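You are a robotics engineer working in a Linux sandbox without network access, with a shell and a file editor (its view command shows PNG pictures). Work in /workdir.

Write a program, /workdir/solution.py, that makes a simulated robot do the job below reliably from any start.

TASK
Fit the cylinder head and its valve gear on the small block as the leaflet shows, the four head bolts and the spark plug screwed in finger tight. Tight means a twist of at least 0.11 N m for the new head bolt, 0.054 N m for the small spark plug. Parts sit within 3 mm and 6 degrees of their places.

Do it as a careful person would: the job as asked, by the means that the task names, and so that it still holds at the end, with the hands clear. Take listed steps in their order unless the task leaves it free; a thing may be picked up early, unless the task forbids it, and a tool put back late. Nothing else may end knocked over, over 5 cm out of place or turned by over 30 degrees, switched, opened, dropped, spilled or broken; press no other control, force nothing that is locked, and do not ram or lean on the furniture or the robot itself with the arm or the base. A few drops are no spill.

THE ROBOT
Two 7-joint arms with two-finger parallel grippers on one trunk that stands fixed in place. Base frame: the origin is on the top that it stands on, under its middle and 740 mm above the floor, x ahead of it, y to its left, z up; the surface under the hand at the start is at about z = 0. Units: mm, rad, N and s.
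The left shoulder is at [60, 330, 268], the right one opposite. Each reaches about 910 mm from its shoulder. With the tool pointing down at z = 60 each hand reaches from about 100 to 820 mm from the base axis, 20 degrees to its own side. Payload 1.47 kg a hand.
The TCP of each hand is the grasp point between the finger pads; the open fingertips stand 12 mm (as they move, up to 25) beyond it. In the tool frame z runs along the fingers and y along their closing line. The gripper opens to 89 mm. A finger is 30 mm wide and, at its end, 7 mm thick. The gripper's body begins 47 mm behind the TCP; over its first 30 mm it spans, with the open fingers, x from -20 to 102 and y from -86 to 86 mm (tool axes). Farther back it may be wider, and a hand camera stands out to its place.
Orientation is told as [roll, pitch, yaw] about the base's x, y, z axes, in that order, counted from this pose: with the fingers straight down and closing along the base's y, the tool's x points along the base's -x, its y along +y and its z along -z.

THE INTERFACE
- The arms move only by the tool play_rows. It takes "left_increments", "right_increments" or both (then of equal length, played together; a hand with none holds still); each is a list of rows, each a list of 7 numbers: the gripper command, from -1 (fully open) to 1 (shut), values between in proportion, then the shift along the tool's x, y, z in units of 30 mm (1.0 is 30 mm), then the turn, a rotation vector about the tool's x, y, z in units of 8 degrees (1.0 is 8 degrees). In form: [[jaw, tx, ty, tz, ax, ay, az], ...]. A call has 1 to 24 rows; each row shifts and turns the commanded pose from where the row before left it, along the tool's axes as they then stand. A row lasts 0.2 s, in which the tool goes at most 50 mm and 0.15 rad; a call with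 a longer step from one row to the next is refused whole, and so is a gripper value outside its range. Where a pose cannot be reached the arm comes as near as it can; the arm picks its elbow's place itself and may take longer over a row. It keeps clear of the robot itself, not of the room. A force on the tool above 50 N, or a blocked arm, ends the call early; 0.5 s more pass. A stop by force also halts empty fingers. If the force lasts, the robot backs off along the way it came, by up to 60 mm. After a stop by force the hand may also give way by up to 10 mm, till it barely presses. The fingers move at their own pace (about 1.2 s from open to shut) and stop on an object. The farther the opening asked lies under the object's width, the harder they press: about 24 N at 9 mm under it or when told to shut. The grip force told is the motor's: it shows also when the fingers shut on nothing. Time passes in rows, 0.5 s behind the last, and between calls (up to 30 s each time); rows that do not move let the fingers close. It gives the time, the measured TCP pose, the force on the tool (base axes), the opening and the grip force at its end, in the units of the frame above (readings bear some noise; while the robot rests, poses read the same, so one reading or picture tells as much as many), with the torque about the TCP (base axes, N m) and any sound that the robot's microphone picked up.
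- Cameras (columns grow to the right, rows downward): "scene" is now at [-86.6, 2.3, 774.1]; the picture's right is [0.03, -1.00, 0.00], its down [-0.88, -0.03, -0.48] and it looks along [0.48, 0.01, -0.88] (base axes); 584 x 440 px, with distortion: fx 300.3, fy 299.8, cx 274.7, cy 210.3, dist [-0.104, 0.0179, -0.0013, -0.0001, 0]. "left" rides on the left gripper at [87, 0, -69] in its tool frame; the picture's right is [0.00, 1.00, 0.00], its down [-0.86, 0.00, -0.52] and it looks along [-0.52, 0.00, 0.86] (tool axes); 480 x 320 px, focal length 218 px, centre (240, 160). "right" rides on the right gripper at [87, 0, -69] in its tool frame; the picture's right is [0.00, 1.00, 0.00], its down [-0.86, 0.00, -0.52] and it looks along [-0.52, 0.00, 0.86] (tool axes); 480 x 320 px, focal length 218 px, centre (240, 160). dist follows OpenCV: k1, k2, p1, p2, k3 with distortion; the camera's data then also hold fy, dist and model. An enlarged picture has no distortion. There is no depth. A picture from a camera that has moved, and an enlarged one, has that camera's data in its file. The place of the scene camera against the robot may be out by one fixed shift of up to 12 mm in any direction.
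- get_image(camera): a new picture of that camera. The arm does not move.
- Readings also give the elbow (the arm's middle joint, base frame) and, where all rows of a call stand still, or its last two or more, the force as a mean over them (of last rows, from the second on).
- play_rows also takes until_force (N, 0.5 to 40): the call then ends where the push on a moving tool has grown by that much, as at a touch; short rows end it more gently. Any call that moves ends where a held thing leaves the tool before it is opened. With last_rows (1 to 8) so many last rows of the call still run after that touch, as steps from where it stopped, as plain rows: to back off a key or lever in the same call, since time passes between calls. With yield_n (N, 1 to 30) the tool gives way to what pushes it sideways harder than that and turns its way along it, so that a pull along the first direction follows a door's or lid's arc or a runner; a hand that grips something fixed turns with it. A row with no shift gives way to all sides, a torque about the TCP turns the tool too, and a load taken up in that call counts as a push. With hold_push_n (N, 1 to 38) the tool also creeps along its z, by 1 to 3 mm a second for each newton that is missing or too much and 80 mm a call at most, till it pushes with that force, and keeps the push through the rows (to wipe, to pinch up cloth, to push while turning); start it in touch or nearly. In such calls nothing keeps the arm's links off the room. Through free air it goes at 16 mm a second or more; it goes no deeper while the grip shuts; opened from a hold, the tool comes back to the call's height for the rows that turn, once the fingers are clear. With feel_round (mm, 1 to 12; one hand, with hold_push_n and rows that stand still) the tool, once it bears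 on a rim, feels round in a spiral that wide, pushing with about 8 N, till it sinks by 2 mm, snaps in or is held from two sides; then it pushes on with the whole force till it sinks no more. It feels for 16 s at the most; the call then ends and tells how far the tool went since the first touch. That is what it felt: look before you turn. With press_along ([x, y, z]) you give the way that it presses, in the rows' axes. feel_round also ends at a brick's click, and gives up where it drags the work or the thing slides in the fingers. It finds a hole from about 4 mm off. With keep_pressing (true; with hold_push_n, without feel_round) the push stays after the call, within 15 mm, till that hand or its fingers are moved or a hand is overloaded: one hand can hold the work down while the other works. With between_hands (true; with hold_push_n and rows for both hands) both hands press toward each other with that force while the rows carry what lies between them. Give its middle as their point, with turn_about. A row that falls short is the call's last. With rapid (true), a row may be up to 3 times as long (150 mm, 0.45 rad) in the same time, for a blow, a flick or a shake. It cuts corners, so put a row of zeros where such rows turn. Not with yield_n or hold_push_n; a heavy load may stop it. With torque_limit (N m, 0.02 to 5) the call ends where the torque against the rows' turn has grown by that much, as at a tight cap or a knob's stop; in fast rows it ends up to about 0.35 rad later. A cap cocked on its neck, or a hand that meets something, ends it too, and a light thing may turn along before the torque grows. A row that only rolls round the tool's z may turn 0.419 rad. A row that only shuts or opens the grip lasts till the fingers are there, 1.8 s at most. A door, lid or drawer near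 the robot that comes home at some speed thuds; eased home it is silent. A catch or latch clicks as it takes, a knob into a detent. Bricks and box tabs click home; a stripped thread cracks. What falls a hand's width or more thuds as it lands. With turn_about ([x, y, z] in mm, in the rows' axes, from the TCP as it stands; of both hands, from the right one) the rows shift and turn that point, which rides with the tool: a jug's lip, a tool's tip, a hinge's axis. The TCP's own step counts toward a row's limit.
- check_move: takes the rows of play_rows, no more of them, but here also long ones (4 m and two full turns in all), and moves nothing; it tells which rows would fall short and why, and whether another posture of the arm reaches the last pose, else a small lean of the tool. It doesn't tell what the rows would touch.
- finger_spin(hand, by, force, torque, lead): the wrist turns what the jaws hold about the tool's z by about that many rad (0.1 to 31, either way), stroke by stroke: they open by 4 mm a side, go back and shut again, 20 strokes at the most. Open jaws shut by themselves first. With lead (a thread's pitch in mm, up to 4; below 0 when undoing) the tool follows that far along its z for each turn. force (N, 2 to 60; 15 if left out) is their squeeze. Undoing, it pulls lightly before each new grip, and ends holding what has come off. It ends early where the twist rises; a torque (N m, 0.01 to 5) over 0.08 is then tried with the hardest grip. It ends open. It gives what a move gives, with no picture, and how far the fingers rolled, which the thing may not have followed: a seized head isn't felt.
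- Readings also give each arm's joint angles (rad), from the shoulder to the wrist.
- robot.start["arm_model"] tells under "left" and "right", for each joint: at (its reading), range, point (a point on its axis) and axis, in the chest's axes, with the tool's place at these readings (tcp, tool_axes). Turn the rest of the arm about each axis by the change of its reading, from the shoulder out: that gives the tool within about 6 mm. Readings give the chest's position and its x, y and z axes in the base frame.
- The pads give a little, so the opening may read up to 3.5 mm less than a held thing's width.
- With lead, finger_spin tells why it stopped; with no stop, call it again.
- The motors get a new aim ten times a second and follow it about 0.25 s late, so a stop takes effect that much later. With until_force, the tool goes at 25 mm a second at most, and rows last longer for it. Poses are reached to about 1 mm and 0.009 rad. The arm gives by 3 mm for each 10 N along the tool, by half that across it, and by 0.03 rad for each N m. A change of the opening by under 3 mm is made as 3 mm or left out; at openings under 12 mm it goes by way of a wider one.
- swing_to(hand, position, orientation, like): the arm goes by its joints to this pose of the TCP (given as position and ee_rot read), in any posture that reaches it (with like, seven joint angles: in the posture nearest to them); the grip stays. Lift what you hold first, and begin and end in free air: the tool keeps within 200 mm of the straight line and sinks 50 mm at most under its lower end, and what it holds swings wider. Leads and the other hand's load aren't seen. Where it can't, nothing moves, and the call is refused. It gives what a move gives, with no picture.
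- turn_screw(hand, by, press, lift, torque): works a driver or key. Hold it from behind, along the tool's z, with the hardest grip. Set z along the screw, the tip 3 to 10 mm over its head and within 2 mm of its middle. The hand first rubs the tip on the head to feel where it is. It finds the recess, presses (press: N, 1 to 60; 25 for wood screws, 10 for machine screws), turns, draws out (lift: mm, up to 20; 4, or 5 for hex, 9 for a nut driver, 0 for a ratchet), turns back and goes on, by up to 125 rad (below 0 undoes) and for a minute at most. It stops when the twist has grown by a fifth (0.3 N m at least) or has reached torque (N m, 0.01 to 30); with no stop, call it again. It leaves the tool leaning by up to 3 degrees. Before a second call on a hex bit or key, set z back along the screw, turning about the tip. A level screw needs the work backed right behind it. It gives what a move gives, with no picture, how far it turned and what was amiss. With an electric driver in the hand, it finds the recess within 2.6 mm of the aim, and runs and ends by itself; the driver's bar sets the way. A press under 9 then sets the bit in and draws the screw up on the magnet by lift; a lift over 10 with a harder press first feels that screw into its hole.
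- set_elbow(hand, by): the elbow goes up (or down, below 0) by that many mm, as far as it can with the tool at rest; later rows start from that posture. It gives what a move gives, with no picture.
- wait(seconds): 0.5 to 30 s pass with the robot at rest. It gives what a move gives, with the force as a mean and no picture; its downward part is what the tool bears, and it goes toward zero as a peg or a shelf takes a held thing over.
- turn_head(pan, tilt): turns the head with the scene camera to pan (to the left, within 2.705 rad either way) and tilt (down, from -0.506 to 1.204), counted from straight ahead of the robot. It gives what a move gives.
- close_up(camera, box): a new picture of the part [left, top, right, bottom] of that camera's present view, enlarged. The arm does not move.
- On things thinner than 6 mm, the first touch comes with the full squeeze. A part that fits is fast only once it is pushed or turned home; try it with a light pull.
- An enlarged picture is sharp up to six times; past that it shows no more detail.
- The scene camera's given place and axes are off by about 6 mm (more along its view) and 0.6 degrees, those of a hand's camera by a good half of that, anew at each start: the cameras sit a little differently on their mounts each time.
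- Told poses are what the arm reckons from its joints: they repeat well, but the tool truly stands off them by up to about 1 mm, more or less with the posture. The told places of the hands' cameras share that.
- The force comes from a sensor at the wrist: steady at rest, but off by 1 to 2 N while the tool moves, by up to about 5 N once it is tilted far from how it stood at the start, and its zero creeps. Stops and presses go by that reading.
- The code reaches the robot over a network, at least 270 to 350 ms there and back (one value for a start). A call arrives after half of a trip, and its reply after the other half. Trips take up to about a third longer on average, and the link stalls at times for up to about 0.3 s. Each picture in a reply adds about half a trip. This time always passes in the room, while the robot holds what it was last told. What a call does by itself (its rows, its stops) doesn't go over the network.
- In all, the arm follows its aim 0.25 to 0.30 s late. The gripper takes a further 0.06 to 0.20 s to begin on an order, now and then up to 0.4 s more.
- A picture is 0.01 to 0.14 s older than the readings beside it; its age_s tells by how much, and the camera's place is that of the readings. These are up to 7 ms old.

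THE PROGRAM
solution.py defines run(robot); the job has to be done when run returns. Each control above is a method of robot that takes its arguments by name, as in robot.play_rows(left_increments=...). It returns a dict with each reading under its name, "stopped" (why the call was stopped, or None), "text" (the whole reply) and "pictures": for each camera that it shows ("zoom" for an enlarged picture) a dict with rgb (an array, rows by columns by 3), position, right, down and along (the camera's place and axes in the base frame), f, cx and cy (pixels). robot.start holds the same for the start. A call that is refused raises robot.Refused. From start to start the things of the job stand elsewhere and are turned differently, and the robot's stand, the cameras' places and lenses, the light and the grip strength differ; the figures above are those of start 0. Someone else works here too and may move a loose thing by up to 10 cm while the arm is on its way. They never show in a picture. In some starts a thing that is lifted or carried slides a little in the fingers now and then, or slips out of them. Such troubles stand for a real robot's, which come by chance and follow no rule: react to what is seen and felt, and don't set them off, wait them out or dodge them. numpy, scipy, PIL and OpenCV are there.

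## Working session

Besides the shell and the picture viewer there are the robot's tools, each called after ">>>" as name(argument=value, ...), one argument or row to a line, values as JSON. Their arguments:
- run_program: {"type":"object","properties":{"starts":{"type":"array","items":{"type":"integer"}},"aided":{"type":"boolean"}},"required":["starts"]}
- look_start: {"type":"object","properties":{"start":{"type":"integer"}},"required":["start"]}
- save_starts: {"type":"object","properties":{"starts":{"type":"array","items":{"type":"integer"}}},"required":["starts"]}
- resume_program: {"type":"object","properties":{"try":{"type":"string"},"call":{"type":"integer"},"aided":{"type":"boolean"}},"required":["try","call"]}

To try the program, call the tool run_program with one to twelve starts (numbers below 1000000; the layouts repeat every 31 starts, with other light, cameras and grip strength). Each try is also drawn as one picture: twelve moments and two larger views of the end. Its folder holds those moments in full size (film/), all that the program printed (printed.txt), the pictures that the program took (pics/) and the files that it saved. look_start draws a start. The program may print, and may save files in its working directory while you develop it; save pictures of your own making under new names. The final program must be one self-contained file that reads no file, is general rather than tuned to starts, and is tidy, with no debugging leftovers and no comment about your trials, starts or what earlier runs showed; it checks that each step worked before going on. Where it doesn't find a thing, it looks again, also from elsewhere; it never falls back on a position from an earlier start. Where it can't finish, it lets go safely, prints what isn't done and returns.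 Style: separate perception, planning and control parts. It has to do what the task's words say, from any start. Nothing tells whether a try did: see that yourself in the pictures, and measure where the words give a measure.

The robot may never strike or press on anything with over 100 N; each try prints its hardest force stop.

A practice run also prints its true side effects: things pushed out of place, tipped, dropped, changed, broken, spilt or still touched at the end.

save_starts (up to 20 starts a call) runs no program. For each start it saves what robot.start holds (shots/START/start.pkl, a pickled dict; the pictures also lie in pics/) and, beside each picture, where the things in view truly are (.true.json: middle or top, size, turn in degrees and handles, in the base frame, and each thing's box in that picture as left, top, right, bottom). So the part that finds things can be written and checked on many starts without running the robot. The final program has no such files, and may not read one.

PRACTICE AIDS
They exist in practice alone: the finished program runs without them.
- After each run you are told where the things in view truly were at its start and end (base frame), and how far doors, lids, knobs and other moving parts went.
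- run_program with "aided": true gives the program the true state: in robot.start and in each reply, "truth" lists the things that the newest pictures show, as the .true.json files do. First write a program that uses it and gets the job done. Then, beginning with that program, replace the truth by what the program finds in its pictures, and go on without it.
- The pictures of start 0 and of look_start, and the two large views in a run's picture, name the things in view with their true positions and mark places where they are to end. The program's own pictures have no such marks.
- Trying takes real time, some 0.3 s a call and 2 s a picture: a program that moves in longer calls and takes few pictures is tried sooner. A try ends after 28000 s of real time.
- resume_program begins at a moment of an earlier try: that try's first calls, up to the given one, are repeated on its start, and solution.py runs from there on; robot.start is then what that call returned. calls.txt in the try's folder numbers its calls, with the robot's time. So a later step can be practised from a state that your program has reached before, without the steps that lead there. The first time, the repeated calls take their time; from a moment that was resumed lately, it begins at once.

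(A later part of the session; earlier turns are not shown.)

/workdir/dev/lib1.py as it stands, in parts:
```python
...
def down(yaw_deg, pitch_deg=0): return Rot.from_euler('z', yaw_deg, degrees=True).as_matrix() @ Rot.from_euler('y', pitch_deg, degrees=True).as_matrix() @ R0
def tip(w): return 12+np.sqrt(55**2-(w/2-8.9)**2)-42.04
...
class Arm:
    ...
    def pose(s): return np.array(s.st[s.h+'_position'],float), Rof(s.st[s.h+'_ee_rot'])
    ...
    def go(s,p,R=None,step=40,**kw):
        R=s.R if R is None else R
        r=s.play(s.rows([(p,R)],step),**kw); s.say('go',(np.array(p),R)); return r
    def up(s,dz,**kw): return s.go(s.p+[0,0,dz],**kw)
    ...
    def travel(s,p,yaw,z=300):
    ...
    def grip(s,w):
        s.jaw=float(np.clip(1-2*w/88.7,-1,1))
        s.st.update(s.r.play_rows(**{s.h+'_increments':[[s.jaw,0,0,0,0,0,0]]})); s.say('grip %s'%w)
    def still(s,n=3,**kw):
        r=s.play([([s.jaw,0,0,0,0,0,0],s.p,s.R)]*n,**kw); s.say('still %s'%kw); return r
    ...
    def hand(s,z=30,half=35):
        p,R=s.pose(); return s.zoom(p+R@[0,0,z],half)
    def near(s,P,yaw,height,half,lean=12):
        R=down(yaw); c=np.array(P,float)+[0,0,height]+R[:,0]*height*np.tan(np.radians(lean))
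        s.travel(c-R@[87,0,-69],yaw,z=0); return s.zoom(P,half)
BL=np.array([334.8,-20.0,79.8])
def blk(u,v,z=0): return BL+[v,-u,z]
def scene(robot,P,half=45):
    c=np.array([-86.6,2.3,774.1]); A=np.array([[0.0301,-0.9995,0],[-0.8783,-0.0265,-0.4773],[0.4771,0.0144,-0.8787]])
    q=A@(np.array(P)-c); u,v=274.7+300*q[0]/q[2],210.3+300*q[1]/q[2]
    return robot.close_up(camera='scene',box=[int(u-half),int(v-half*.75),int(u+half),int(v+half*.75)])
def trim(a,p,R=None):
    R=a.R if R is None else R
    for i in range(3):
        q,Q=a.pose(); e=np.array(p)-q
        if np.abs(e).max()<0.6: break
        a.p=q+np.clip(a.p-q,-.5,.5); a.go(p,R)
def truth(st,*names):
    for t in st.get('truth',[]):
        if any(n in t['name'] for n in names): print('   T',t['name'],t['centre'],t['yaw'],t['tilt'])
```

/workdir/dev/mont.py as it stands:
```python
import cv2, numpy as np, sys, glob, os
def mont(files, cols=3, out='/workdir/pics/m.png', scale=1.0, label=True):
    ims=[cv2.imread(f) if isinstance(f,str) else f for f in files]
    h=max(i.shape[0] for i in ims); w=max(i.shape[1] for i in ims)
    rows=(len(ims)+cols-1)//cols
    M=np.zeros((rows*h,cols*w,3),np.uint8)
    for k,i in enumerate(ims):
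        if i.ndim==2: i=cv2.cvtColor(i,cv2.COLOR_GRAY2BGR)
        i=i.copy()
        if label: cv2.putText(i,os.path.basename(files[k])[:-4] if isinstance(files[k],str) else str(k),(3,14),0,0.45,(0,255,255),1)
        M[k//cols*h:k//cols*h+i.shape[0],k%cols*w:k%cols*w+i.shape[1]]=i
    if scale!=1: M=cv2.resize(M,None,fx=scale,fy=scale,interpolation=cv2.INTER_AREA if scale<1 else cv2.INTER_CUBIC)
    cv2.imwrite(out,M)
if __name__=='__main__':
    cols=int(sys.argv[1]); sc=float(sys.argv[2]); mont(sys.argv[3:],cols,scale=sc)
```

View /workdir/pics/m.png

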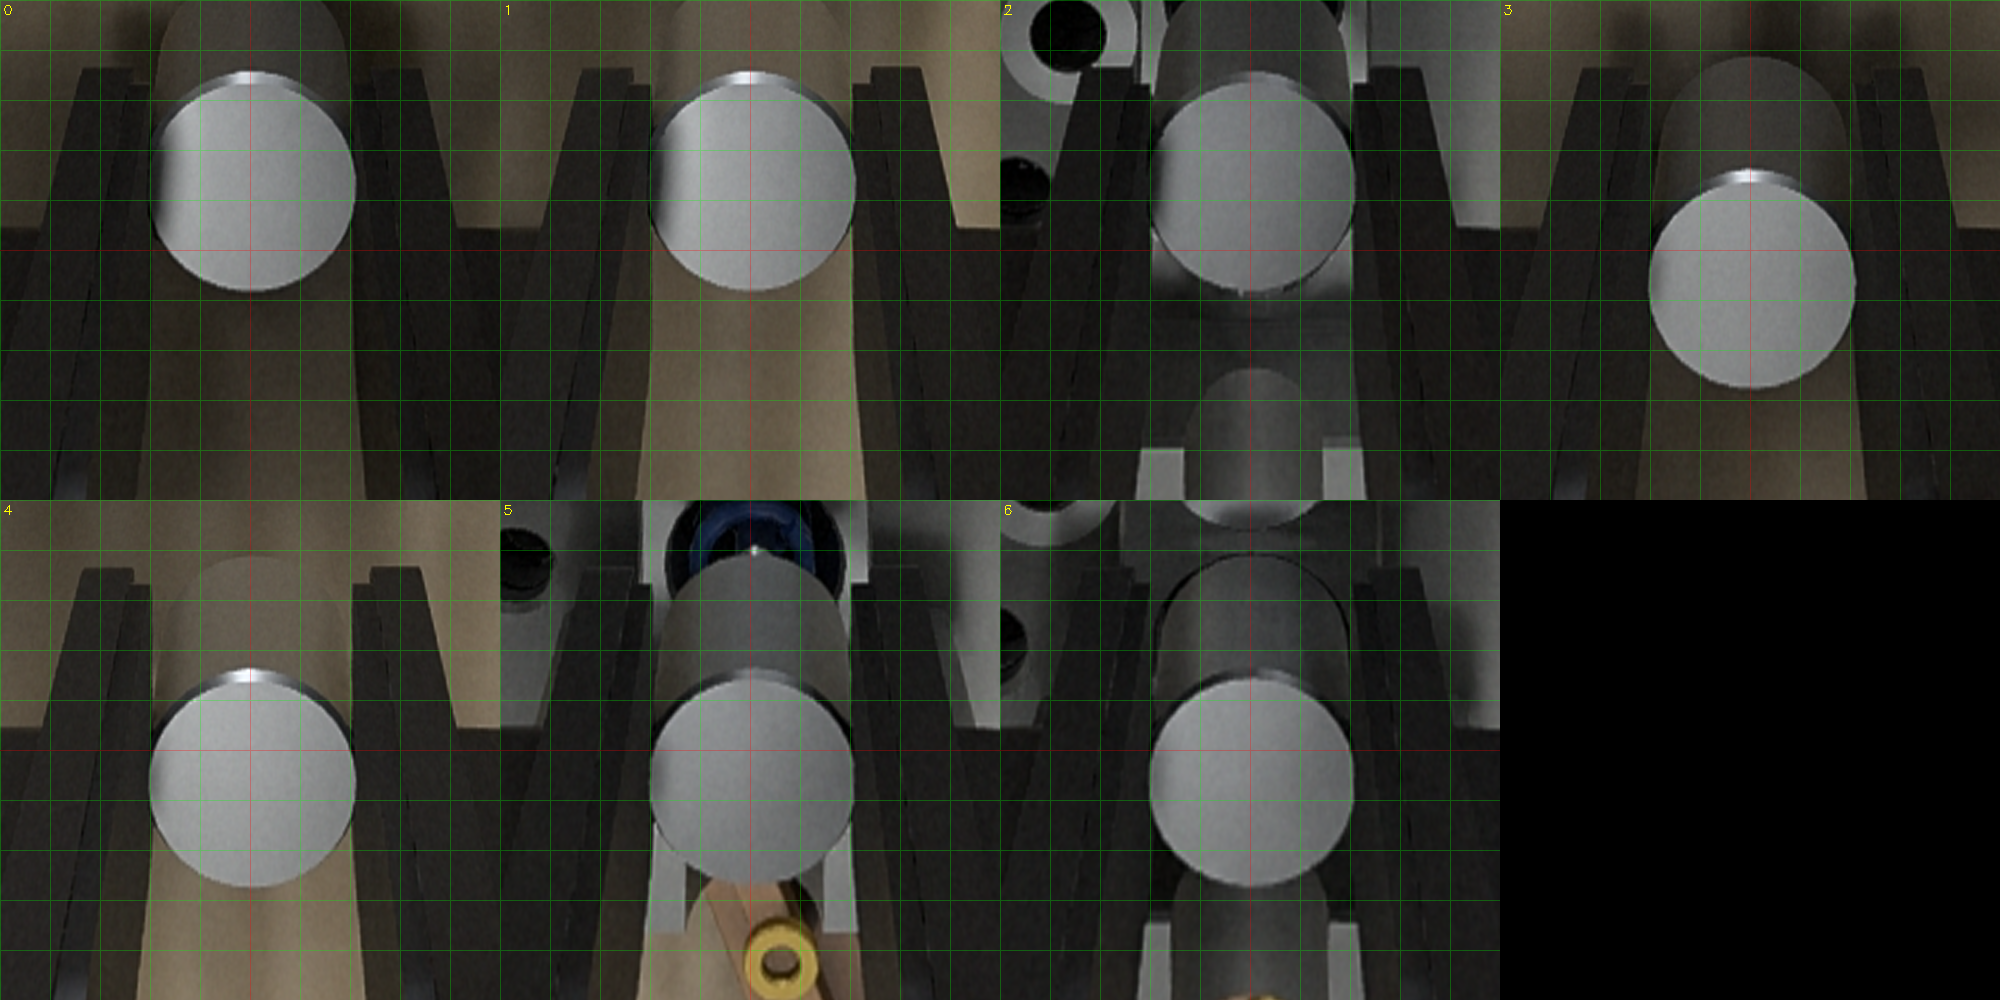

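```bash
cd /workdir; cat > dev/e11.py <<'EOF'
def run(robot):
    st=dict(robot.start); a=Arm(robot,'right',st)
    a.jaw=1
    g=blk(9,0,2+32.5+tip(22))
    for mode in ('uf','push','feel'):
        for d in ([0,0],[1,0],[0,-1],[-2,0],[0,2]) if mode!='feel' else ([1,0],[-2,0],[0,2.5]):
            print('=====',mode,d)
            o=np.array([*d,0.])
            a.go(g+o+[0,0,16],down(-90)); trim(a,g+o+[0,0,16])
            if mode=='uf': a.go(g+o,step=2,until_force=20)
            if mode=='push': a.go(g+o+[0,0,13]); a.still(8,hold_push_n=8)
            if mode=='feel': a.go(g+o+[0,0,13]); a.still(3,hold_push_n=8,feel_round=3)
            a.hand()
            a.go([*a.p[:2],g[2]+16])
EOF
cat dev/lib1.py dev/e11.py > solution.py
```

```text
(no output)
```

>>> resume_program(
  try="011_start0",
  call=173,
  aided=true,
)

```text
start 0: the program ran to its end; ended at 430 s after 76 calls; force stops 0; side effects: none; picture: runs/013_start0/film.png
truly, at the start (base frame, mm): head dowel middle [208.0, -68.0, 12.0], turned 165.0 degrees; head gasket middle [379.0, 169.0, 15.0], turned -101.0 degrees; small cylinder head middle [203.0, 218.0, 23.0], turned -145.0 degrees; valve spring middle [478.0, -379.0, 11.0], turned -134.0 degrees; bucket tappet middle [297.0, -427.0, 8.0], turned 126.0 degrees; valve spring middle [234.0, -126.0, 11.0], turned -9.0 degrees; bucket tappet middle [353.0, -342.0, 8.0], turned -39.0 degrees; short camshaft middle [312.0, 454.0, 17.0], turned 2.0 degrees; camshaft cap middle [494.0, 225.0, 7.0], turned -9.0 degrees; camshaft cap middle [411.0, 307.0, 7.0], turned -21.0 degrees; head washer middle [325.0, -164.0, 16.0], turned -69.0 degrees; head washer middle [340.0, -203.0, 16.0], turned -69.0 degrees; head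 washer middle [355.0, -242.0, 16.0], turned -69.0 degrees; head washer middle [369.0, -281.0, 16.0], turned -69.0 degrees; new head bolt middle [488.0, -184.0, 49.0], turned -86.0 degrees; new head bolt middle [491.0, -232.0, 49.0], turned -69.0 degrees
truly, at the end (base frame, mm): head dowel middle [300.0, -44.0, 80.0], turned 169.0 degrees; head dowel middle [370.0, 25.0, 80.0], turned -146.0 degrees; head gasket middle [334.0, -20.0, 81.0], turned -90.0 degrees; small cylinder head middle [334.0, -19.0, 105.0], turned -90.0 degrees; bucket tappet middle [334.0, -33.0, 110.0], turned 137.0 degrees; bucket tappet middle [334.0, -5.0, 110.0], turned -30.0 degrees; short camshaft middle [312.0, 454.0, 17.0], turned 2.0 degrees; camshaft cap middle [494.0, 225.0, 7.0], turned -9.0 degrees; camshaft cap middle [411.0, 307.0, 7.0], turned -21.0 degrees; new head bolt middle [488.0, -184.0, 49.0], turned -86.0 degrees; new head bolt middle [491.0, -232.0, 49.0], turned -69.0 degrees; new head bolt middle [494.0, -280.0, 49.0], turned -52.0 degrees; new head bolt middle [497.0, -328.0, 49.0], turned -35.0 degrees; small spark plug middle [221.0, -277.0, 43.0], turned -55.0 degrees; washer rest middle [347.0, -222.0, 7.0], turned -69.0 degrees; gasket rest middle [379.0, 169.0, 7.0], turned -101.0 degrees
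2. ] err [ 0.3 -0.9 -3.2] [ 0.1 -0.  -0.1] F [-0.7, 0.2, -0.1] T [-0.03, -0.09, -0.02] w 0.0 19.7  []
 360.7 r go [335.5 -29.1 154.8] err [-0.3 -0.1 -0.4] [ 0.1  0.  -0. ] F [-0.5, 0.3, 0.1] T [-0.04, -0.07, -0.02] w 0.0 19.6  []
 361.8 r go [335.6 -29.  151.9] err [-0.2  0.  -0.3] [ 0.1  0.  -0. ] F [-0.6, 0.2, -0.2] T [-0.02, -0.08, -0.02] w 0.0 19.5  []
 379.7 r still {'hold_push_n': 8, 'feel_round': 3} [332.5 -29.1 142.2]  F [2.5, -4.1, 9.8] T [-0.1, -0.14, 0.0] w 0.0 18.0  ['the right tool went since the first touch: [-3.4, 0.3, 0.0]']
 381.2 r go [330.  -28.8 150.7] err [-2.5  0.3 -4.5] [-0.1  0.3  1.3] F [-0.5, 0.4, 0.0] T [-0.05, -0.07, -0.01] w 0.0 19.5  []
===== feel [-2, 0]
 382.3 r go [330.1 -28.7 150.8] err [-2.7  0.3 -4.4] [-0.   0.3  1.3] F [-0.8, 0.3, 0.1] T [-0.04, -0.12, -0.01] w 0.0 19.6  []
 383.4 r go [332.5 -28.4 154.5] err [-0.3  0.6 -0.7] [-0.   0.3  1.3] F [-0.6, 0.1, -0.1] T [-0.01, -0.09, -0.02] w 0.0 19.9  []
 384.5 r go [332.4 -28.5 154.3] err [-0.4  0.5 -0.9] [-0.   0.3  1.3] F [-0.5, 0.1, -0.4] T [-0.02, -0.07, -0.01] w 0.0 19.8  []
 385.6 r go [332.4 -28.5 154.4] err [-0.4  0.5 -0.8] [-0.   0.3  1.3] F [-0.5, 0.1, -0.3] T [-0.02, -0.06, -0.02] w 0.0 19.1  []
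 386.7 r go [332.4 -28.2 152.2] err [-0.4  0.8 -0. ] [-0.1  0.4  1.3] F [-0.5, 0.4, 0.2] T [-0.06, -0.07, -0.01] w 0.0 19.9  []
 404.5 r still {'hold_push_n': 8, 'feel_round': 3} [330.3 -25.7 142.4]  F [-3.8, -3.7, 9.8] T [-0.11, 0.05, 0.01] w 0.0 18.3  ['the right tool went since the first touch: [-2.3, 3.1, 0.0]']
 406.1 r go [330.5 -25.3 151.1] err [ 0.2  0.4 -4.1] [ 0.  -0.  -0.5] F [-0.8, 0.0, 0.0] T [0.0, -0.11, 0.0] w 0.0 20.0  []
===== feel [0, 2.5]
 407.1 r go [335.1 -25.9 151.1] err [ 0.3  0.6 -4.1] [-0.1  0.4 -0.5] F [-0.8, 0.1, -0.3] T [-0.01, -0.12, -0.01] w 0.0 19.6  []
 408.2 r go [335.2 -25.8 155.5] err [0.4 0.7 0.3] [-0.1  0.3 -0.5] F [-0.5, 0.3, 0.1] T [-0.04, -0.07, -0.01] w 0.0 19.7  []
 409.3 r go [335.  -26.  155.1] err [ 0.2  0.5 -0.1] [-0.1  0.3 -0.5] F [-0.5, 0.6, -0.2] T [-0.08, -0.07, -0.01] w 0.0 19.4  []
 410.4 r go [335.2 -26.9 152. ] err [ 0.4 -0.4 -0.2] [-0.2  0.4 -0.5] F [-0.4, 0.2, -0.3] T [-0.03, -0.06, 0.0] w 0.0 19.5  []
 428.4 r still {'hold_push_n': 8, 'feel_round': 3} [332.4 -24.9 142.2]  F [-0.2, -5.0, 10.5] T [-0.12, -0.06, -0.05] w 0.0 17.9  ['the right tool went since the first touch: [-3.4, 1.1, 0.0]']
 430.0 r go [330.1 -24.1 150.9] err [-2.3  0.8 -4.3] [0.1 0.3 0.4] F [-0.4, 0.1, -0.4] T [-0.01, -0.07, -0.02] w 0.0 20.3  []
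```

```bash
cd /workdir; cat runs/013_start0/printed.txt | cut -c1-330
```

```text
===== uf [0, 0]
 292.7 r go [334.7 -29.  154.7] err [-0.1  0.  -0.5] [-0.1  0.  -0. ] F [-0.3, 0.2, -0.6] T [-0.04, -0.03, -0.01] w 21.1 23.7  []
 295.2 r go [335.6 -29.  149.9] err [ 0.8  0.  10.7] [-0.1  0.   0. ] F [-0.8, -0.4, 1.0] T [-0.04, -0.04, -0.01] w 21.1 24.2 stopped in row 8 (right hand): the force on the tool changed by as much as  []
 296.8 r go [334.3 -29.  155. ] err [-1.3  0.  -0.2] [ 0.1 -0.  -0. ] F [-0.2, 0.1, -0.4] T [-0.01, -0.02, -0.01] w 21.1 23.9  []
===== uf [1, 0]
 297.9 r go [334.4 -29.  154.9] err [-1.4  0.  -0.3] [ 0.  0. -0.] F [-0.2, 0.4, -0.4] T [-0.05, -0.01, -0.01] w 21.1 23.8  []
 298.9 r go [335.5 -29.1 155. ] err [-0.3 -0.1 -0.2] [ 0. -0. -0.] F [-0.1, 0.1, -0.5] T [-0.02, 0.0, -0.02] w 21.1 23.6  []
 301.4 r go [335.9 -29.1 150.1] err [ 0.1 -0.1 10.9] [-0.1  0.   0. ] F [-0.9, -0.7, 0.7] T [-0.05, -0.03, -0.01] w 21.1 23.7 stopped in row 8 (right hand): the force on the tool changed by as much as  []
 302.9 r go [335.6 -28.8 154.8] err [-0.3  0.3 -0.4] [ 0.1 -0.  -0. ] F [-0.4, 0.0, -0.2] T [0.0, -0.06, -0.02] w 21.1 23.9  []
===== uf [0, -1]
 304.0 r go [334.6 -29.8 154.7] err [-0.2  0.2 -0.5] [ 0.  0. -0.] F [-0.3, 0.1, -0.3] T [-0.01, -0.04, -0.01] w 21.1 23.5  []
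 306.4 r go [335.  -29.8 139.1] err [ 0.2  0.2 -0.1] [-0.1  0.   0. ] F [-0.3, 0.3, 0.0] T [-0.02, -0.05, -0.01] w 21.1 23.2  []
 308.0 r go [334.8 -29.8 154.8] err [ 0.   0.2 -0.4] [ 0. -0. -0.] F [-0.4, 0.4, -0.2] T [-0.04, -0.05, -0.02] w 21.1 23.6  []
===== uf [-2, 0]
 309.0 r go [332.8 -28.7 155.5] err [0.  0.3 0.3] [ 0.  0. -0.] F [-0.3, 0.4, 0.0] T [-0.04, -0.04, -0.01] w 21.1 23.9  []
 311.6 r go [335.1 -26.4 151.5] err [ 2.3  2.6 12.3] [ 0.1 -0.5 -0.1] F [-0.3, -0.2, 0.4] T [-0.05, -0.02, -0.01] w 21.1 23.9 stopped in row 8 (right hand): the force on the tool changed by as much as  []
 313.1 r go [334.7 -26.6 155.2] err [-0.4 -0.2 -0. ] [0.  0.  0.1] F [-0.3, 0.3, -0.3] T [-0.04, -0.04, -0.02] w 21.1 24.1  []
===== uf [0, 2]
 314.2 r go [334.8 -26.6 155.1] err [ 0.   0.4 -0.1] [ 0.1 -0.  -0. ] F [-0.3, 0.4, -0.4] T [-0.04, -0.04, -0.01] w 21.1 23.3  []
 316.6 r go [335.5 -27.4 150.5] err [ 0.7 -0.4 11.3] [0.1 0.  0. ] F [-0.2, 0.1, 0.5] T [-0.05, -0.02, -0.01] w 21.1 24.2 stopped in row 8 (right hand): the force on the tool changed by as much as  []
 318.1 r go [334.2 -26.7 155.6] err [-1.3  0.7  0.4] [-0.   0.  -0.1] F [-0.1, 0.3, 0.0] T [-0.02, -0.01, -0.02] w 21.1 23.6  []
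===== push [0, 0]
 319.2 r go [334.3 -28.7 155.3] err [-0.5  0.3  0.1] [ 0.1 -0.  -0.1] F [-0.4, 0.4, -0.4] T [-0.06, -0.05, -0.01] w 21.1 24.0  []
 320.4 r go [334.5 -28.4 152.3] err [-0.3  0.6  0.1] [ 0.1 -0.   0. ] F [-0.3, 0.4, -0.3] T [-0.04, -0.03, -0.01] w 21.1 24.0  []
 322.9 r still {'hold_push_n': 8} [334.6 -29.1 138.8]  F [-0.1, -3.9, 9.0] T [-0.12, -0.05, 0.02] w 21.1 24.2  []
 324.5 r go [334.  -28.7 151.4] err [-0.6  0.4 -3.8] [0. 0. 0.] F [-0.5, 0.1, 0.3] T [0.0, -0.05, -0.01] w 21.1 0.7  []
===== push [1, 0]
 325.2 r go [334.2 -28.2 152.5] err [-1.6  0.8 -2.7] [ 0.2 -0.1 -0. ] F [0.8, 0.9, 1.4] T [-0.04, -0.03, -0.01] w 0.0 19.3 stopped in row 1 (right hand): the held thing left the tool; the commanded  []
 326.3 r go [336.2 -29.  154.8] err [ 0.4  0.  -0.4] [-0.1  0.1 -0.1] F [-0.1, 0.5, 0.0] T [-0.07, -0.01, -0.01] w 0.0 19.0  []
 327.3 r go [335.8 -28.3 152.6] err [0.  0.7 0.4] [-0.1  0.1  0. ] F [-0.7, 0.4, 1.4] T [-0.03, -0.01, -0.01] w 0.0 19.0  []
 329.8 r still {'hold_push_n': 8} [336.6 -28.3 142.1]  F [-1.4, -3.1, 8.9] T [-0.08, 0.0, 0.0] w 0.0 18.1  []
 331.4 r go [336.1 -28.8 151.4] err [-0.5 -0.5 -3.8] [-0.1  0.1  0.1] F [-0.5, 0.2, 0.0] T [-0.03, -0.07, -0.01] w 0.0 19.3  []
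===== push [0, -1]
 332.4 r go [334.1 -30.8 151.4] err [-0.7 -0.8 -3.8] [ 0.1 -0.  -0. ] F [-0.5, 0.0, -0.1] T [0.0, -0.08, -0.01] w 0.0 19.3  []
 333.5 r go [334.  -30.2 155.1] err [-0.8 -0.2 -0.1] [ 0.1  0.  -0. ] F [-0.5, 0.0, 0.0] T [0.0, -0.06, -0.01] w 0.0 19.2  []
 334.6 r go [334.2 -30.4 155. ] err [-0.6 -0.4 -0.2] [ 0.1  0.  -0. ] F [-0.3, -0.1, -0.2] T [0.02, -0.04, -0.02] w 0.0 20.0  []
 335.6 r go [334.1 -30.4 155. ] err [-0.7 -0.4 -0.2] [ 0.1  0.  -0. ] F [-0.5, 0.1, -0.2] T [-0.02, -0.08, -0.02] w 0.0 19.5  []
 336.7 r go [334.3 -30.2 151.9] err [-0.5 -0.2 -0.3] [ 0.1  0.  -0. ] F [-0.4, 0.1, 0.1] T [-0.02, -0.05, -0.01] w 0.0 19.8  []
 339.2 r still {'hold_push_n': 8} [334.6 -30.3 142.3]  F [-2.8, -2.3, 7.6] T [-0.09, -0.04, -0.01] w 0.0 17.9  []
 340.8 r go [334.5 -30.7 151.9] err [-0.1 -0.4 -3.3] [ 0.  -0.   0.1] F [-0.4, 0.3, -0.2] T [-0.04, -0.05, -0.01] w 0.0 20.2  []
===== push [-2, 0]
 341.9 r go [333.2 -29.3 151.3] err [ 0.4 -0.3 -3.9] [ 0.1 -0.  -0. ] F [-0.4, 0.2, -0.1] T [-0.03, -0.04, -0.01] w 0.0 19.0  []
 343.0 r go [333.1 -29.6 155.2] err [ 0.3 -0.6 -0. ] [ 0.1  0.  -0. ] F [-0.5, 0.6, -0.2] T [-0.09, -0.07, -0.01] w 0.0 19.9  []
 344.1 r go [333.  -29.7 155.1] err [ 0.2 -0.7 -0.1] [ 0.1  0.  -0. ] F [-0.5, 0.5, -0.2] T [-0.07, -0.07, -0.01] w 0.0 19.6  []
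 345.2 r go [332.9 -28.4 154.9] err [ 0.1  0.6 -0.3] [ 0.1  0.  -0. ] F [-0.6, 0.5, -0.1] T [-0.06, -0.07, -0.02] w 0.0 19.5  []
 346.3 r go [332.7 -28.7 152.8] err [-0.1  0.3  0.6] [ 0.1  0.  -0. ] F [-0.4, 0.0, 0.1] T [0.0, -0.05, -0.01] w 0.0 19.1  []
 348.7 r still {'hold_push_n': 8} [333.  -29.  142.3]  F [-2.9, -2.2, 7.5] T [-0.11, -0.02, -0.01] w 0.0 17.9  []
 350.3 r go [333.2 -29.1 152.1] err [ 0.2 -0.1 -3.1] [-0.  -0.1  0.1] F [-0.4, 0.2, 0.2] T [-0.04, -0.06, -0.01] w 0.0 19.9  []
===== push [0, 2]
 351.4 r go [334.3 -26.6 152.2] err [-0.5  0.4 -3. ] [-0.4 -0.   0.5] F [-0.1, 0.2, 0.0] T [-0.02, -0.02, -0.01] w 0.0 19.6  []
 352.5 r go [334.4 -26.6 154.3] err [-0.4  0.4 -0.9] [-0.4 -0.   0.5] F [-0.3, 0.1, -0.1] T [-0.03, -0.04, -0.02] w 0.0 20.0  []
 353.6 r go [334.8 -26.6 155.4] err [0.  0.4 0.2] [-0.4 -0.   0.5] F [-0.6, 0.2, -0.2] T [-0.04, -0.08, -0.02] w 0.0 19.5  []
 354.6 r go [334.6 -26.6 152. ] err [-0.2  0.4 -0.2] [-0.4 -0.   0.5] F [-0.1, 0.1, -0.1] T [-0.02, -0.01, -0.01] w 0.0 19.1  []
 357.1 r still {'hold_push_n': 8} [334.9 -26.1 142.2]  F [-2.9, -2.6, 7.3] T [-0.07, -0.02, 0.02] w 0.0 17.9  []
 358.6 r go [334.6 -26.6 151.6] err [-0.3 -0.5 -3.6] [-0.1 -0.  -0. ] F [-0.5, 0.0, 0.1] T [0.0, -0.07, -0.01] w 0.0 19.3  []
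===== feel [1, 0]
 359.6 r go [336.1 -29.9 152. ] err [ 0.3 -0.9 -3.2] [ 0.1 -0.  -0.1] F [-0.7, 0.2, -0.1] T [-0.03, -0.09, -0.02] w 0.0 19.7  []
 360.7 r go [335.5 -29.1 154.8] err [-0.3 -0.1 -0.4] [ 0.1  0.  -0. ] F [-0.5, 0.3, 0.1] T [-0.04, -0.07, -0.02] w 0.0 19.6  []
 361.8 r go [335.6 -29.  151.9] err [-0.2  0.  -0.3] [ 0.1  0.  -0. ] F [-0.6, 0.2, -0.2] T [-0.02, -0.08, -0.02] w 0.0 19.5  []
 379.7 r still {'hold_push_n': 8, 'feel_round': 3} [332.5 -29.1 142.2]  F [2.5, -4.1, 9.8] T [-0.1, -0.14, 0.0] w 0.0 18.0  ['the right tool went since the first touch: [-3.4, 0.3, 0.0]']
 381.2 r go [330.  -28.8 150.7] err [-2.5  0.3 -4.5] [-0.1  0.3  1.3] F [-0.5, 0.4, 0.0] T [-0.05, -0.07, -0.01] w 0.0 19.5  []
===== feel [-2, 0]
 382.3 r go [330.1 -28.7 150.8] err [-2.7  0.3 -4.4] [-0.   0.3  1.3] F [-0.8, 0.3, 0.1] T [-0.04, -0.12, -0.01] w 0.0 19.6  []
 383.4 r go [332.5 -28.4 154.5] err [-0.3  0.6 -0.7] [-0.   0.3  1.3] F [-0.6, 0.1, -0.1] T [-0.01, -0.09, -0.02] w 0.0 19.9  []
 384.5 r go [332.4 -28.5 154.3] err [-0.4  0.5 -0.9] [-0.   0.3  1.3] F [-0.5, 0.1, -0.4] T [-0.02, -0.07, -0.01] w 0.0 19.8  []
 385.6 r go [332.4 -28.5 154.4] err [-0.4  0.5 -0.8] [-0.   0.3  1.3] F [-0.5, 0.1, -0.3] T [-0.02, -0.06, -0.02] w 0.0 19.1  []
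 386.7 r go [332.4 -28.2 152.2] err [-0.4  0.8 -0. ] [-0.1  0.4  1.3] F [-0.5, 0.4, 0.2] T [-0.06, -0.07, -0.01] w 0.0 19.9  []
 404.5 r still {'hold_push_n': 8, 'feel_round': 3} [330.3 -25.7 142.4]  F [-3.8, -3.7, 9.8] T [-0.11, 0.05, 0.01] w 0.0 18.3  ['the right tool went since the first touch: [-2.3, 3.1, 0.0]']
 406.1 r go [330.5 -25.3 151.1] err [ 0.2  0.4 -4.1] [ 0.  -0.  -0.5] F [-0.8, 0.0, 0.0] T [0.0, -0.11, 0.0] w 0.0 20.0  []
===== feel [0, 2.5]
 407.1 r go [335.1 -25.9 151.1] err [ 0.3  0.6 -4.1] [-0.1  0.4 -0.5] F [-0.8, 0.1, -0.3] T [-0.01, -0.12, -0.01] w 0.0 19.6  []
 408.2 r go [335.2 -25.8 155.5] err [0.4 0.7 0.3] [-0.1  0.3 -0.5] F [-0.5, 0.3, 0.1] T [-0.04, -0.07, -0.01] w 0.0 19.7  []
 409.3 r go [335.  -26.  155.1] err [ 0.2  0.5 -0.1] [-0.1  0.3 -0.5] F [-0.5, 0.6, -0.2] T [-0.08, -0.07, -0.01] w 0.0 19.4  []
 410.4 r go [335.2 -26.9 152. ] err [ 0.4 -0.4 -0.2] [-0.2  0.4 -0.5] F [-0.4, 0.2, -0.3] T [-0.03, -0.06, 0.0] w 0.0 19.5  []
 428.4 r still {'hold_push_n': 8, 'feel_round': 3} [332.4 -24.9 142.2]  F [-0.2, -5.0, 10.5] T [-0.12, -0.06, -0.05] w 0.0 17.9  ['the right tool went since the first touch: [-3.4, 1.1, 0.0]']
 430.0 r go [330.1 -24.1 150.9] err [-2.3  0.8 -4.3] [0.1 0.3 0.4] F [-0.4, 0.1, -0.4] T [-0.01, -0.07, -0.02] w 0.0 20.3  []
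```

```bash
cd /workdir; cat > dev/e12.py <<'EOF'
def anchor(a):
    a.p,a.R=a.pose()
def run(robot):
    st=dict(robot.start); a=Arm(robot,'right',st); a.jaw=1
    g=blk(9,0,2+32.5+tip(22))
    a.go(g+[0,-.7,14],down(-90)); a.still(8,hold_push_n=5); a.grip(31); a.up(50); anchor(a)
    a.travel([250,-400,300],-90)
    a=Arm(robot,'left',st)
    t=np.radians(7.3); y=np.radians(2)
    X=np.array([np.cos(y)*np.cos(t),np.sin(y)*np.cos(t),-np.sin(t)]); Y=np.array([-np.sin(y),np.cos(y),0]); Zc=np.cross(X,Y)
    S=np.array([312,454,17.])-52*X
    a.grip(20)
    R=down(92); R=Rot.from_rotvec(Y*t).as_matrix()@R
    a.travel([250,420,300],90); anchor(a)
    a.travel(S+Zc*100,92); a.go(S+Zc*80,R); trim(a,S+Zc*80)
    a.go(S+Zc*(12+tip(6)),until_force=5); a.grip(0); a.up(40); a.still()
    a.go(a.p+[0,0,30],down(92))
    g=blk(-55,0,2+46+12+tip(6))
    a.travel(g+[0,0,16],0); trim(a,g+[0,0,16]); a.hand(30,70); scene(robot,BL+[0,0,50],30)
    a.still(10,hold_push_n=4); a.hand(30,70); scene(robot,BL+[0,0,50],30)
    a.grip(16); a.up(40); anchor(a); a.near(BL+[0,0,50],90,200,60)
    st.update(scene(robot,BL+[0,0,50],30)); truth(st,'camshaft')
    for P,yaw,u in (([494,225],-9+360,38),([411,307],-21+180,-38)):
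        a.grip(68)
        a.travel([*P,100],yaw); trim(a,[*P,100])
        a.go([*P,3+tip(56)],until_force=5); a.grip(0); a.hand(25,50); a.up(40)
        g=blk(u,0,2+46+3+tip(56))
        a.travel(g+[0,0,14],90); trim(a,g+[0,0,14]); a.hand(30,50)
        a.still(8,hold_push_n=4); a.hand(30,50); a.grip(66); a.up(50); anchor(a)
    st.update(a.near(BL+[0,0,60],90,200,60)); truth(st,'cap','camshaft')
    a.travel([250,420,300],90)
    st.update(scene(robot,BL+[0,0,50],30)); truth(st,'cap','camshaft')
    a=Arm(robot,'right',st)
    U=np.array([np.cos(np.radians(-69)),np.sin(np.radians(-69)),0])
    for k,(u,v) in zip((-63,-21,21,63),((-38,20),(-38,-20),(38,20),(38,-20))):
        P=np.array([347.2,-222.4,14])+k*U; off=4 if u<0 else 0
        a.grip(28)
        a.travel(P+off*U+[0,0,50],-69); trim(a,P+off*U+[0,0,50]); a.hand(50,30)
        a.go(P+off*U+[0,0,tip(18)-0.3],until_force=5); a.grip(0); a.hand(25,20); a.up(40); a.hand(25,20)
        g=blk(u+off,v,2+60+tip(18))
        a.travel(g+[0,0,5],-90); trim(a,g+[0,0,5]); a.hand(25,20)
        a.still(5,hold_push_n=2); a.hand(25,20); a.grip(26); a.up(50); anchor(a)
    st.update(a.near(BL+[0,0,60],-90,200,60)); truth(st,'cap','camshaft','washer')
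EOF
cat dev/lib1.py dev/e12.py > solution.py
```

```text
(no output)
```

>>> resume_program(
  try="011_start0",
  call=173,
  aided=true,
)

```text
start 0: the program ran to its end; ended at 497 s after 128 calls; force stops 0; side effects: none; picture: runs/014_start0/film.png
truly, at the start (base frame, mm): head dowel middle [208.0, -68.0, 12.0], turned 165.0 degrees; head gasket middle [379.0, 169.0, 15.0], turned -101.0 degrees; small cylinder head middle [203.0, 218.0, 23.0], turned -145.0 degrees; valve spring middle [478.0, -379.0, 11.0], turned -134.0 degrees; bucket tappet middle [297.0, -427.0, 8.0], turned 126.0 degrees; valve spring middle [234.0, -126.0, 11.0], turned -9.0 degrees; bucket tappet middle [353.0, -342.0, 8.0], turned -39.0 degrees; short camshaft middle [312.0, 454.0, 17.0], turned 2.0 degrees; camshaft cap middle [494.0, 225.0, 7.0], turned -9.0 degrees; camshaft cap middle [411.0, 307.0, 7.0], turned -21.0 degrees; head washer middle [325.0, -164.0, 16.0], turned -69.0 degrees; head washer middle [340.0, -203.0, 16.0], turned -69.0 degrees; head washer middle [355.0, -242.0, 16.0], turned -69.0 degrees; head washer middle [369.0, -281.0, 16.0], turned -69.0 degrees; new head bolt middle [488.0, -184.0, 49.0], turned -86.0 degrees; new head bolt middle [491.0, -232.0, 49.0], turned -69.0 degrees
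truly, at the end (base frame, mm): head dowel middle [300.0, -44.0, 80.0], turned 169.0 degrees; head dowel middle [370.0, 25.0, 80.0], turned -152.0 degrees; head gasket middle [335.0, -20.0, 81.0], turned -90.0 degrees; small cylinder head middle [335.0, -20.0, 105.0], turned -90.0 degrees; bucket tappet middle [335.0, -34.0, 110.0], turned 136.0 degrees; bucket tappet middle [335.0, -6.0, 110.0], turned -39.0 degrees; short camshaft middle [335.0, -17.0, 127.0], turned -90.0 degrees; camshaft cap middle [335.0, -58.0, 135.0], turned 90.0 degrees; camshaft cap middle [336.0, 19.0, 135.0], turned -90.0 degrees; head washer middle [355.0, 18.0, 143.0], turned -90.0 degrees; head washer middle [315.0, 18.0, 143.0], turned -90.0 degrees; head washer middle [355.0, -57.0, 143.0], turned -106.0 degrees; head washer middle [315.0, -58.0, 143.0], turned -90.0 degrees; new head bolt middle [488.0, -184.0, 49.0], turned -86.0 degrees; new head bolt middle [491.0, -232.0, 49.0], turned -69.0 degrees; new head bolt middle [494.0, -280.0, 49.0], turned -52.0 degrees
-0.01] w 28.8 0.1  []
 459.5 r grip 0 [ 354.8 -242.1   38.6]  F [-0.5, 0.3, 0.0] T [-0.04, -0.07, -0.01] w 18.0 23.7  []
 461.1 r go [ 355.2 -242.3   78.7] err [ 0.4 -0.3  0. ] [-0.1 -0.  -0. ] F [0.0, -0.3, -0.2] T [0.04, 0.0, -0.01] w 18.0 23.8  []
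 465.5 r travel [355.4 -57.3 171.2] err [ 0.6  0.7 -0.6] [-0.3  0.  -0. ] F [-0.7, 0.2, 0.0] T [-0.03, -0.1, -0.01] w 17.7 24.0  []
 466.6 r go [355.3 -57.7 171.2] err [ 0.5  0.3 -0.6] [-0.2  0.   0.1] F [-0.4, 0.3, -0.2] T [-0.04, -0.07, 0.0] w 17.7 23.6  []
 468.9 r still {'hold_push_n': 2} [355.3 -57.5 166.8]  F [-0.3, 0.3, 0.0] T [-0.03, -0.06, -0.01] w 17.7 23.8  []
 470.9 r grip 26 [355.2 -57.6 166.7]  F [-0.4, 0.2, -0.1] T [-0.04, -0.07, -0.01] w 26.4 0.1  []
 472.2 r go [355. -58. 217.] err [-0.3 -0.5  0.2] [0. 0. 0.] F [-0.8, 0.2, -0.2] T [-0.02, -0.09, -0.01] w 26.4 0.1  []
 473.3 r grip 28 [355.2 -58.3 216.5]  F [-0.5, -0.1, -0.1] T [0.02, -0.08, -0.01] w 26.4 0.1  []
 477.3 r travel [ 369.9 -281.3   63.7] err [ 0.1 -0.1 -0.3] [ 0.   0.3 -0.2] F [-0.2, -0.1, -0.6] T [0.01, -0.03, 0.0] w 26.4 0.0  []
 479.8 r go [ 369.7 -280.7   38.5] err [-0.1  0.5 -0.2] [-0.  -0.  -0.2] F [-0.4, -0.2, -0.2] T [0.02, -0.07, -0.01] w 26.4 0.0  []
 481.2 r grip 0 [ 369.6 -280.6   38.5]  F [-0.2, 0.0, -0.1] T [-0.01, -0.03, -0.01] w 18.0 24.0  []
 482.8 r go [ 370.5 -280.7   77.9] err [ 0.7  0.5 -0.8] [ 0.  -0.1 -0.2] F [0.0, 0.1, -0.2] T [-0.02, -0.01, -0.01] w 18.0 23.7  []
 487.7 r travel [315.1 -57.8 170.7] err [ 0.3  0.2 -1.1] [-0.1  0.1 -0. ] F [-0.4, 0.0, -0.1] T [0.0, -0.07, -0.01] w 18.0 23.6  []
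 488.8 r go [315.1 -57.9 172.1] err [0.3 0.1 0.3] [-0.   0.1  0. ] F [-0.5, 0.1, -0.5] T [-0.01, -0.08, -0.01] w 18.0 23.8  []
 491.1 r still {'hold_push_n': 2} [315.5 -57.9 167. ]  F [-0.6, 0.1, -0.1] T [-0.01, -0.09, -0.01] w 18.0 24.3  []
 492.9 r grip 26 [315.4 -57.8 167.1]  F [-0.7, -0.1, -0.2] T [0.02, -0.11, -0.01] w 26.0 0.0  []
 494.2 r go [314.9 -58.3 216.8] err [-0.6 -0.4 -0.2] [ 0.1 -0.1  0. ] F [-0.5, 0.3, -0.6] T [-0.04, -0.08, -0.01] w 26.0 0.1  []
 495.9 r travel [335.4 -64.8 271.3] err [ 0.6 -0.3  0.5] [ 0.   0.1 -0. ] F [-0.6, 0.0, -0.3] T [0.0, -0.08, -0.01] w 26.0 0.1  []
   T short camshaft [335.0, -17.0, 127.0] -90.0 11
   T camshaft cap [335.0, -58.0, 135.0] 90.0 0
   T camshaft cap [336.0, 19.0, 135.0] -90.0 0
   T head washer [355.0, 18.0, 143.0] -90.0 0
   T head washer [315.0, 18.0, 143.0] -90.0 0
   T head washer [355.0, -57.0, 143.0] -106.0 0
   T head washer [315.0, -58.0, 143.0] -90.0 0
```

```bash
cd /workdir; cat runs/014_start0/printed.txt | cut -c1-200 | grep -v " go \| travel "; python3 dev/mont.py 6 0.6 runs/014_start0/pics/*_zoom.png; tail -1 runs/014_start0/calls.txt
```

```text
 295.3 r still {'hold_push_n': 5} [335.  -29.6 144.7]  F [-0.2, 0.1, -0.2] T [-0.01, -0.02, -0.01] w 21.1 24.2  []
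 296.8 r grip 31 [335.  -29.7 144.6]  F [-0.1, 0.2, 0.0] T [-0.02, -0.01, -0.01] w 31.6 0.1  []
 304.0 l grip 20 [249.5 419.9 298.3]  F [0.2, -0.1, 0.1] T [0.02, 0.02, 0.01] w 20.1 0.1  []
 316.2 l grip 0 [265.7 452.4  59.7]  F [0.0, -0.3, 0.5] T [0.03, 0.01, -0.02] w 5.9 23.1  []
 319.0 l still {} [265.1 452.2 100. ]  F [0.4, -0.4, -2.7] T [0.06, 0.16, 0.01] w 5.9 23.6  []
 331.3 l still {'hold_push_n': 4} [335.   34.9 164.5]  F [-3.0, 0.4, 1.2] T [-0.02, 0.06, -0.12] w 5.9 23.2  []
 334.0 l grip 16 [335.1  35.1 164.7]  F [-0.3, 0.1, -0.2] T [0.01, -0.04, 0.02] w 16.1 0.0  []
   T short camshaft [335.0, -17.0, 127.0] -90.0 8
   T camshaft cap [494.0, 225.0, 7.0] -9.0 0
   T camshaft cap [411.0, 307.0, 7.0] -21.0 0
 341.9 l grip 68 [334.4  24.1 261.1]  F [0.3, 0.1, 0.0] T [0.0, 0.04, 0.01] w 68.5 0.1  []
 355.9 l grip 0 [494.4 225.1  25. ]  F [0.1, -0.2, 0.2] T [0.01, 0.01, 0.03] w 56.1 23.8  []
 367.8 l still {'hold_push_n': 4} [334.6 -58.3 153.7]  F [0.6, -0.2, 0.3] T [0.02, 0.04, 0.03] w 56.1 24.6  []
 369.8 l grip 66 [334.5 -58.2 153.7]  F [0.3, -0.1, 0.6] T [0.03, 0.05, 0.03] w 66.3 0.2  []
 372.1 l grip 68 [334.3 -58.2 203.1]  F [0.6, 0.0, 0.1] T [0.01, 0.1, 0.03] w 66.3 0.0  []
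 382.9 l grip 0 [411.3 307.1  24.9]  F [0.2, 0.0, 0.3] T [0.01, 0.04, 0.02] w 56.1 23.3  []
 392.0 l still {'hold_push_n': 4} [335.7  17.7 154.8]  F [-0.7, 0.1, 2.5] T [0.01, -0.04, 0.01] w 56.1 24.3  []
 394.0 l grip 66 [335.8  18.3 153.2]  F [0.3, 0.1, 0.4] T [-0.02, 0.05, 0.03] w 66.3 0.1  []
   T short camshaft [335.0, -17.0, 127.0] -90.0 11
   T camshaft cap [335.0, -58.0, 135.0] 90.0 0
   T camshaft cap [336.0, 19.0, 135.0] -90.0 0
   T short camshaft [335.0, -17.0, 127.0] -90.0 11
   T camshaft cap [335.0, -58.0, 135.0] 90.0 0
   T camshaft cap [336.0, 19.0, 135.0] -90.0 0
 403.8 r grip 28 [ 250.3 -399.4  300. ]  F [-0.3, 0.2, -0.4] T [-0.02, -0.03, 0.0] w 28.5 0.1  []
 414.6 r grip 0 [ 326.1 -167.6   38.8]  F [-0.3, 0.1, -0.1] T [-0.01, -0.04, -0.01] w 18.0 24.1  []
 422.9 r still {'hold_push_n': 2} [354.8  13.9 166.7]  F [-0.9, 0.4, 0.0] T [-0.05, -0.13, -0.01] w 18.0 24.0  []
 424.9 r grip 26 [354.9  13.9 166.9]  F [-0.9, 0.3, -0.1] T [-0.05, -0.13, 0.0] w 26.0 0.1  []
 427.8 r grip 28 [355.2  13.9 217. ]  F [-0.4, 0.0, -0.3] T [-0.01, -0.06, -0.01] w 29.1 0.1  []
 435.7 r grip 0 [ 340.3 -206.6   38.6]  F [-0.3, -0.1, 0.2] T [0.02, -0.03, 0.0] w 18.0 24.1  []
 445.4 r still {'hold_push_n': 2} [314.7  13.5 166.8]  F [-0.6, 0.4, 0.1] T [-0.06, -0.1, -0.01] w 18.0 23.9  []
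 447.1 r grip 26 [314.8  13.4 166.7]  F [-0.7, 0.4, -0.4] T [-0.06, -0.11, -0.01] w 26.0 0.1  []
 449.9 r grip 28 [314.5  13.5 216.7]  F [-0.6, 0.2, -0.1] T [-0.03, -0.09, -0.02] w 28.8 0.1  []
 459.5 r grip 0 [ 354.8 -242.1   38.6]  F [-0.5, 0.3, 0.0] T [-0.04, -0.07, -0.01] w 18.0 23.7  []
 468.9 r still {'hold_push_n': 2} [355.3 -57.5 166.8]  F [-0.3, 0.3, 0.0] T [-0.03, -0.06, -0.01] w 17.7 23.8  []
 470.9 r grip 26 [355.2 -57.6 166.7]  F [-0.4, 0.2, -0.1] T [-0.04, -0.07, -0.01] w 26.4 0.1  []
 473.3 r grip 28 [355.2 -58.3 216.5]  F [-0.5, -0.1, -0.1] T [0.02, -0.08, -0.01] w 26.4 0.1  []
 481.2 r grip 0 [ 369.6 -280.6   38.5]  F [-0.2, 0.0, -0.1] T [-0.01, -0.03, -0.01] w 18.0 24.0  []
 491.1 r still {'hold_push_n': 2} [315.5 -57.9 167. ]  F [-0.6, 0.1, -0.1] T [-0.01, -0.09, -0.01] w 18.0 24.3  []
 492.9 r grip 26 [315.4 -57.8 167.1]  F [-0.7, -0.1, -0.2] T [0.02, -0.11, -0.01] w 26.0 0.0  []
   T short camshaft [335.0, -17.0, 127.0] -90.0 11
   T camshaft cap [335.0, -58.0, 135.0] 90.0 0
   T camshaft cap [336.0, 19.0, 135.0] -90.0 0
   T head washer [355.0, 18.0, 143.0] -90.0 0
   T head washer [315.0, 18.0, 143.0] -90.0 0
   T head washer [355.0, -57.0, 143.0] -106.0 0
   T head washer [315.0, -58.0, 143.0] -90.0 0
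301 496.2 s close_up
```

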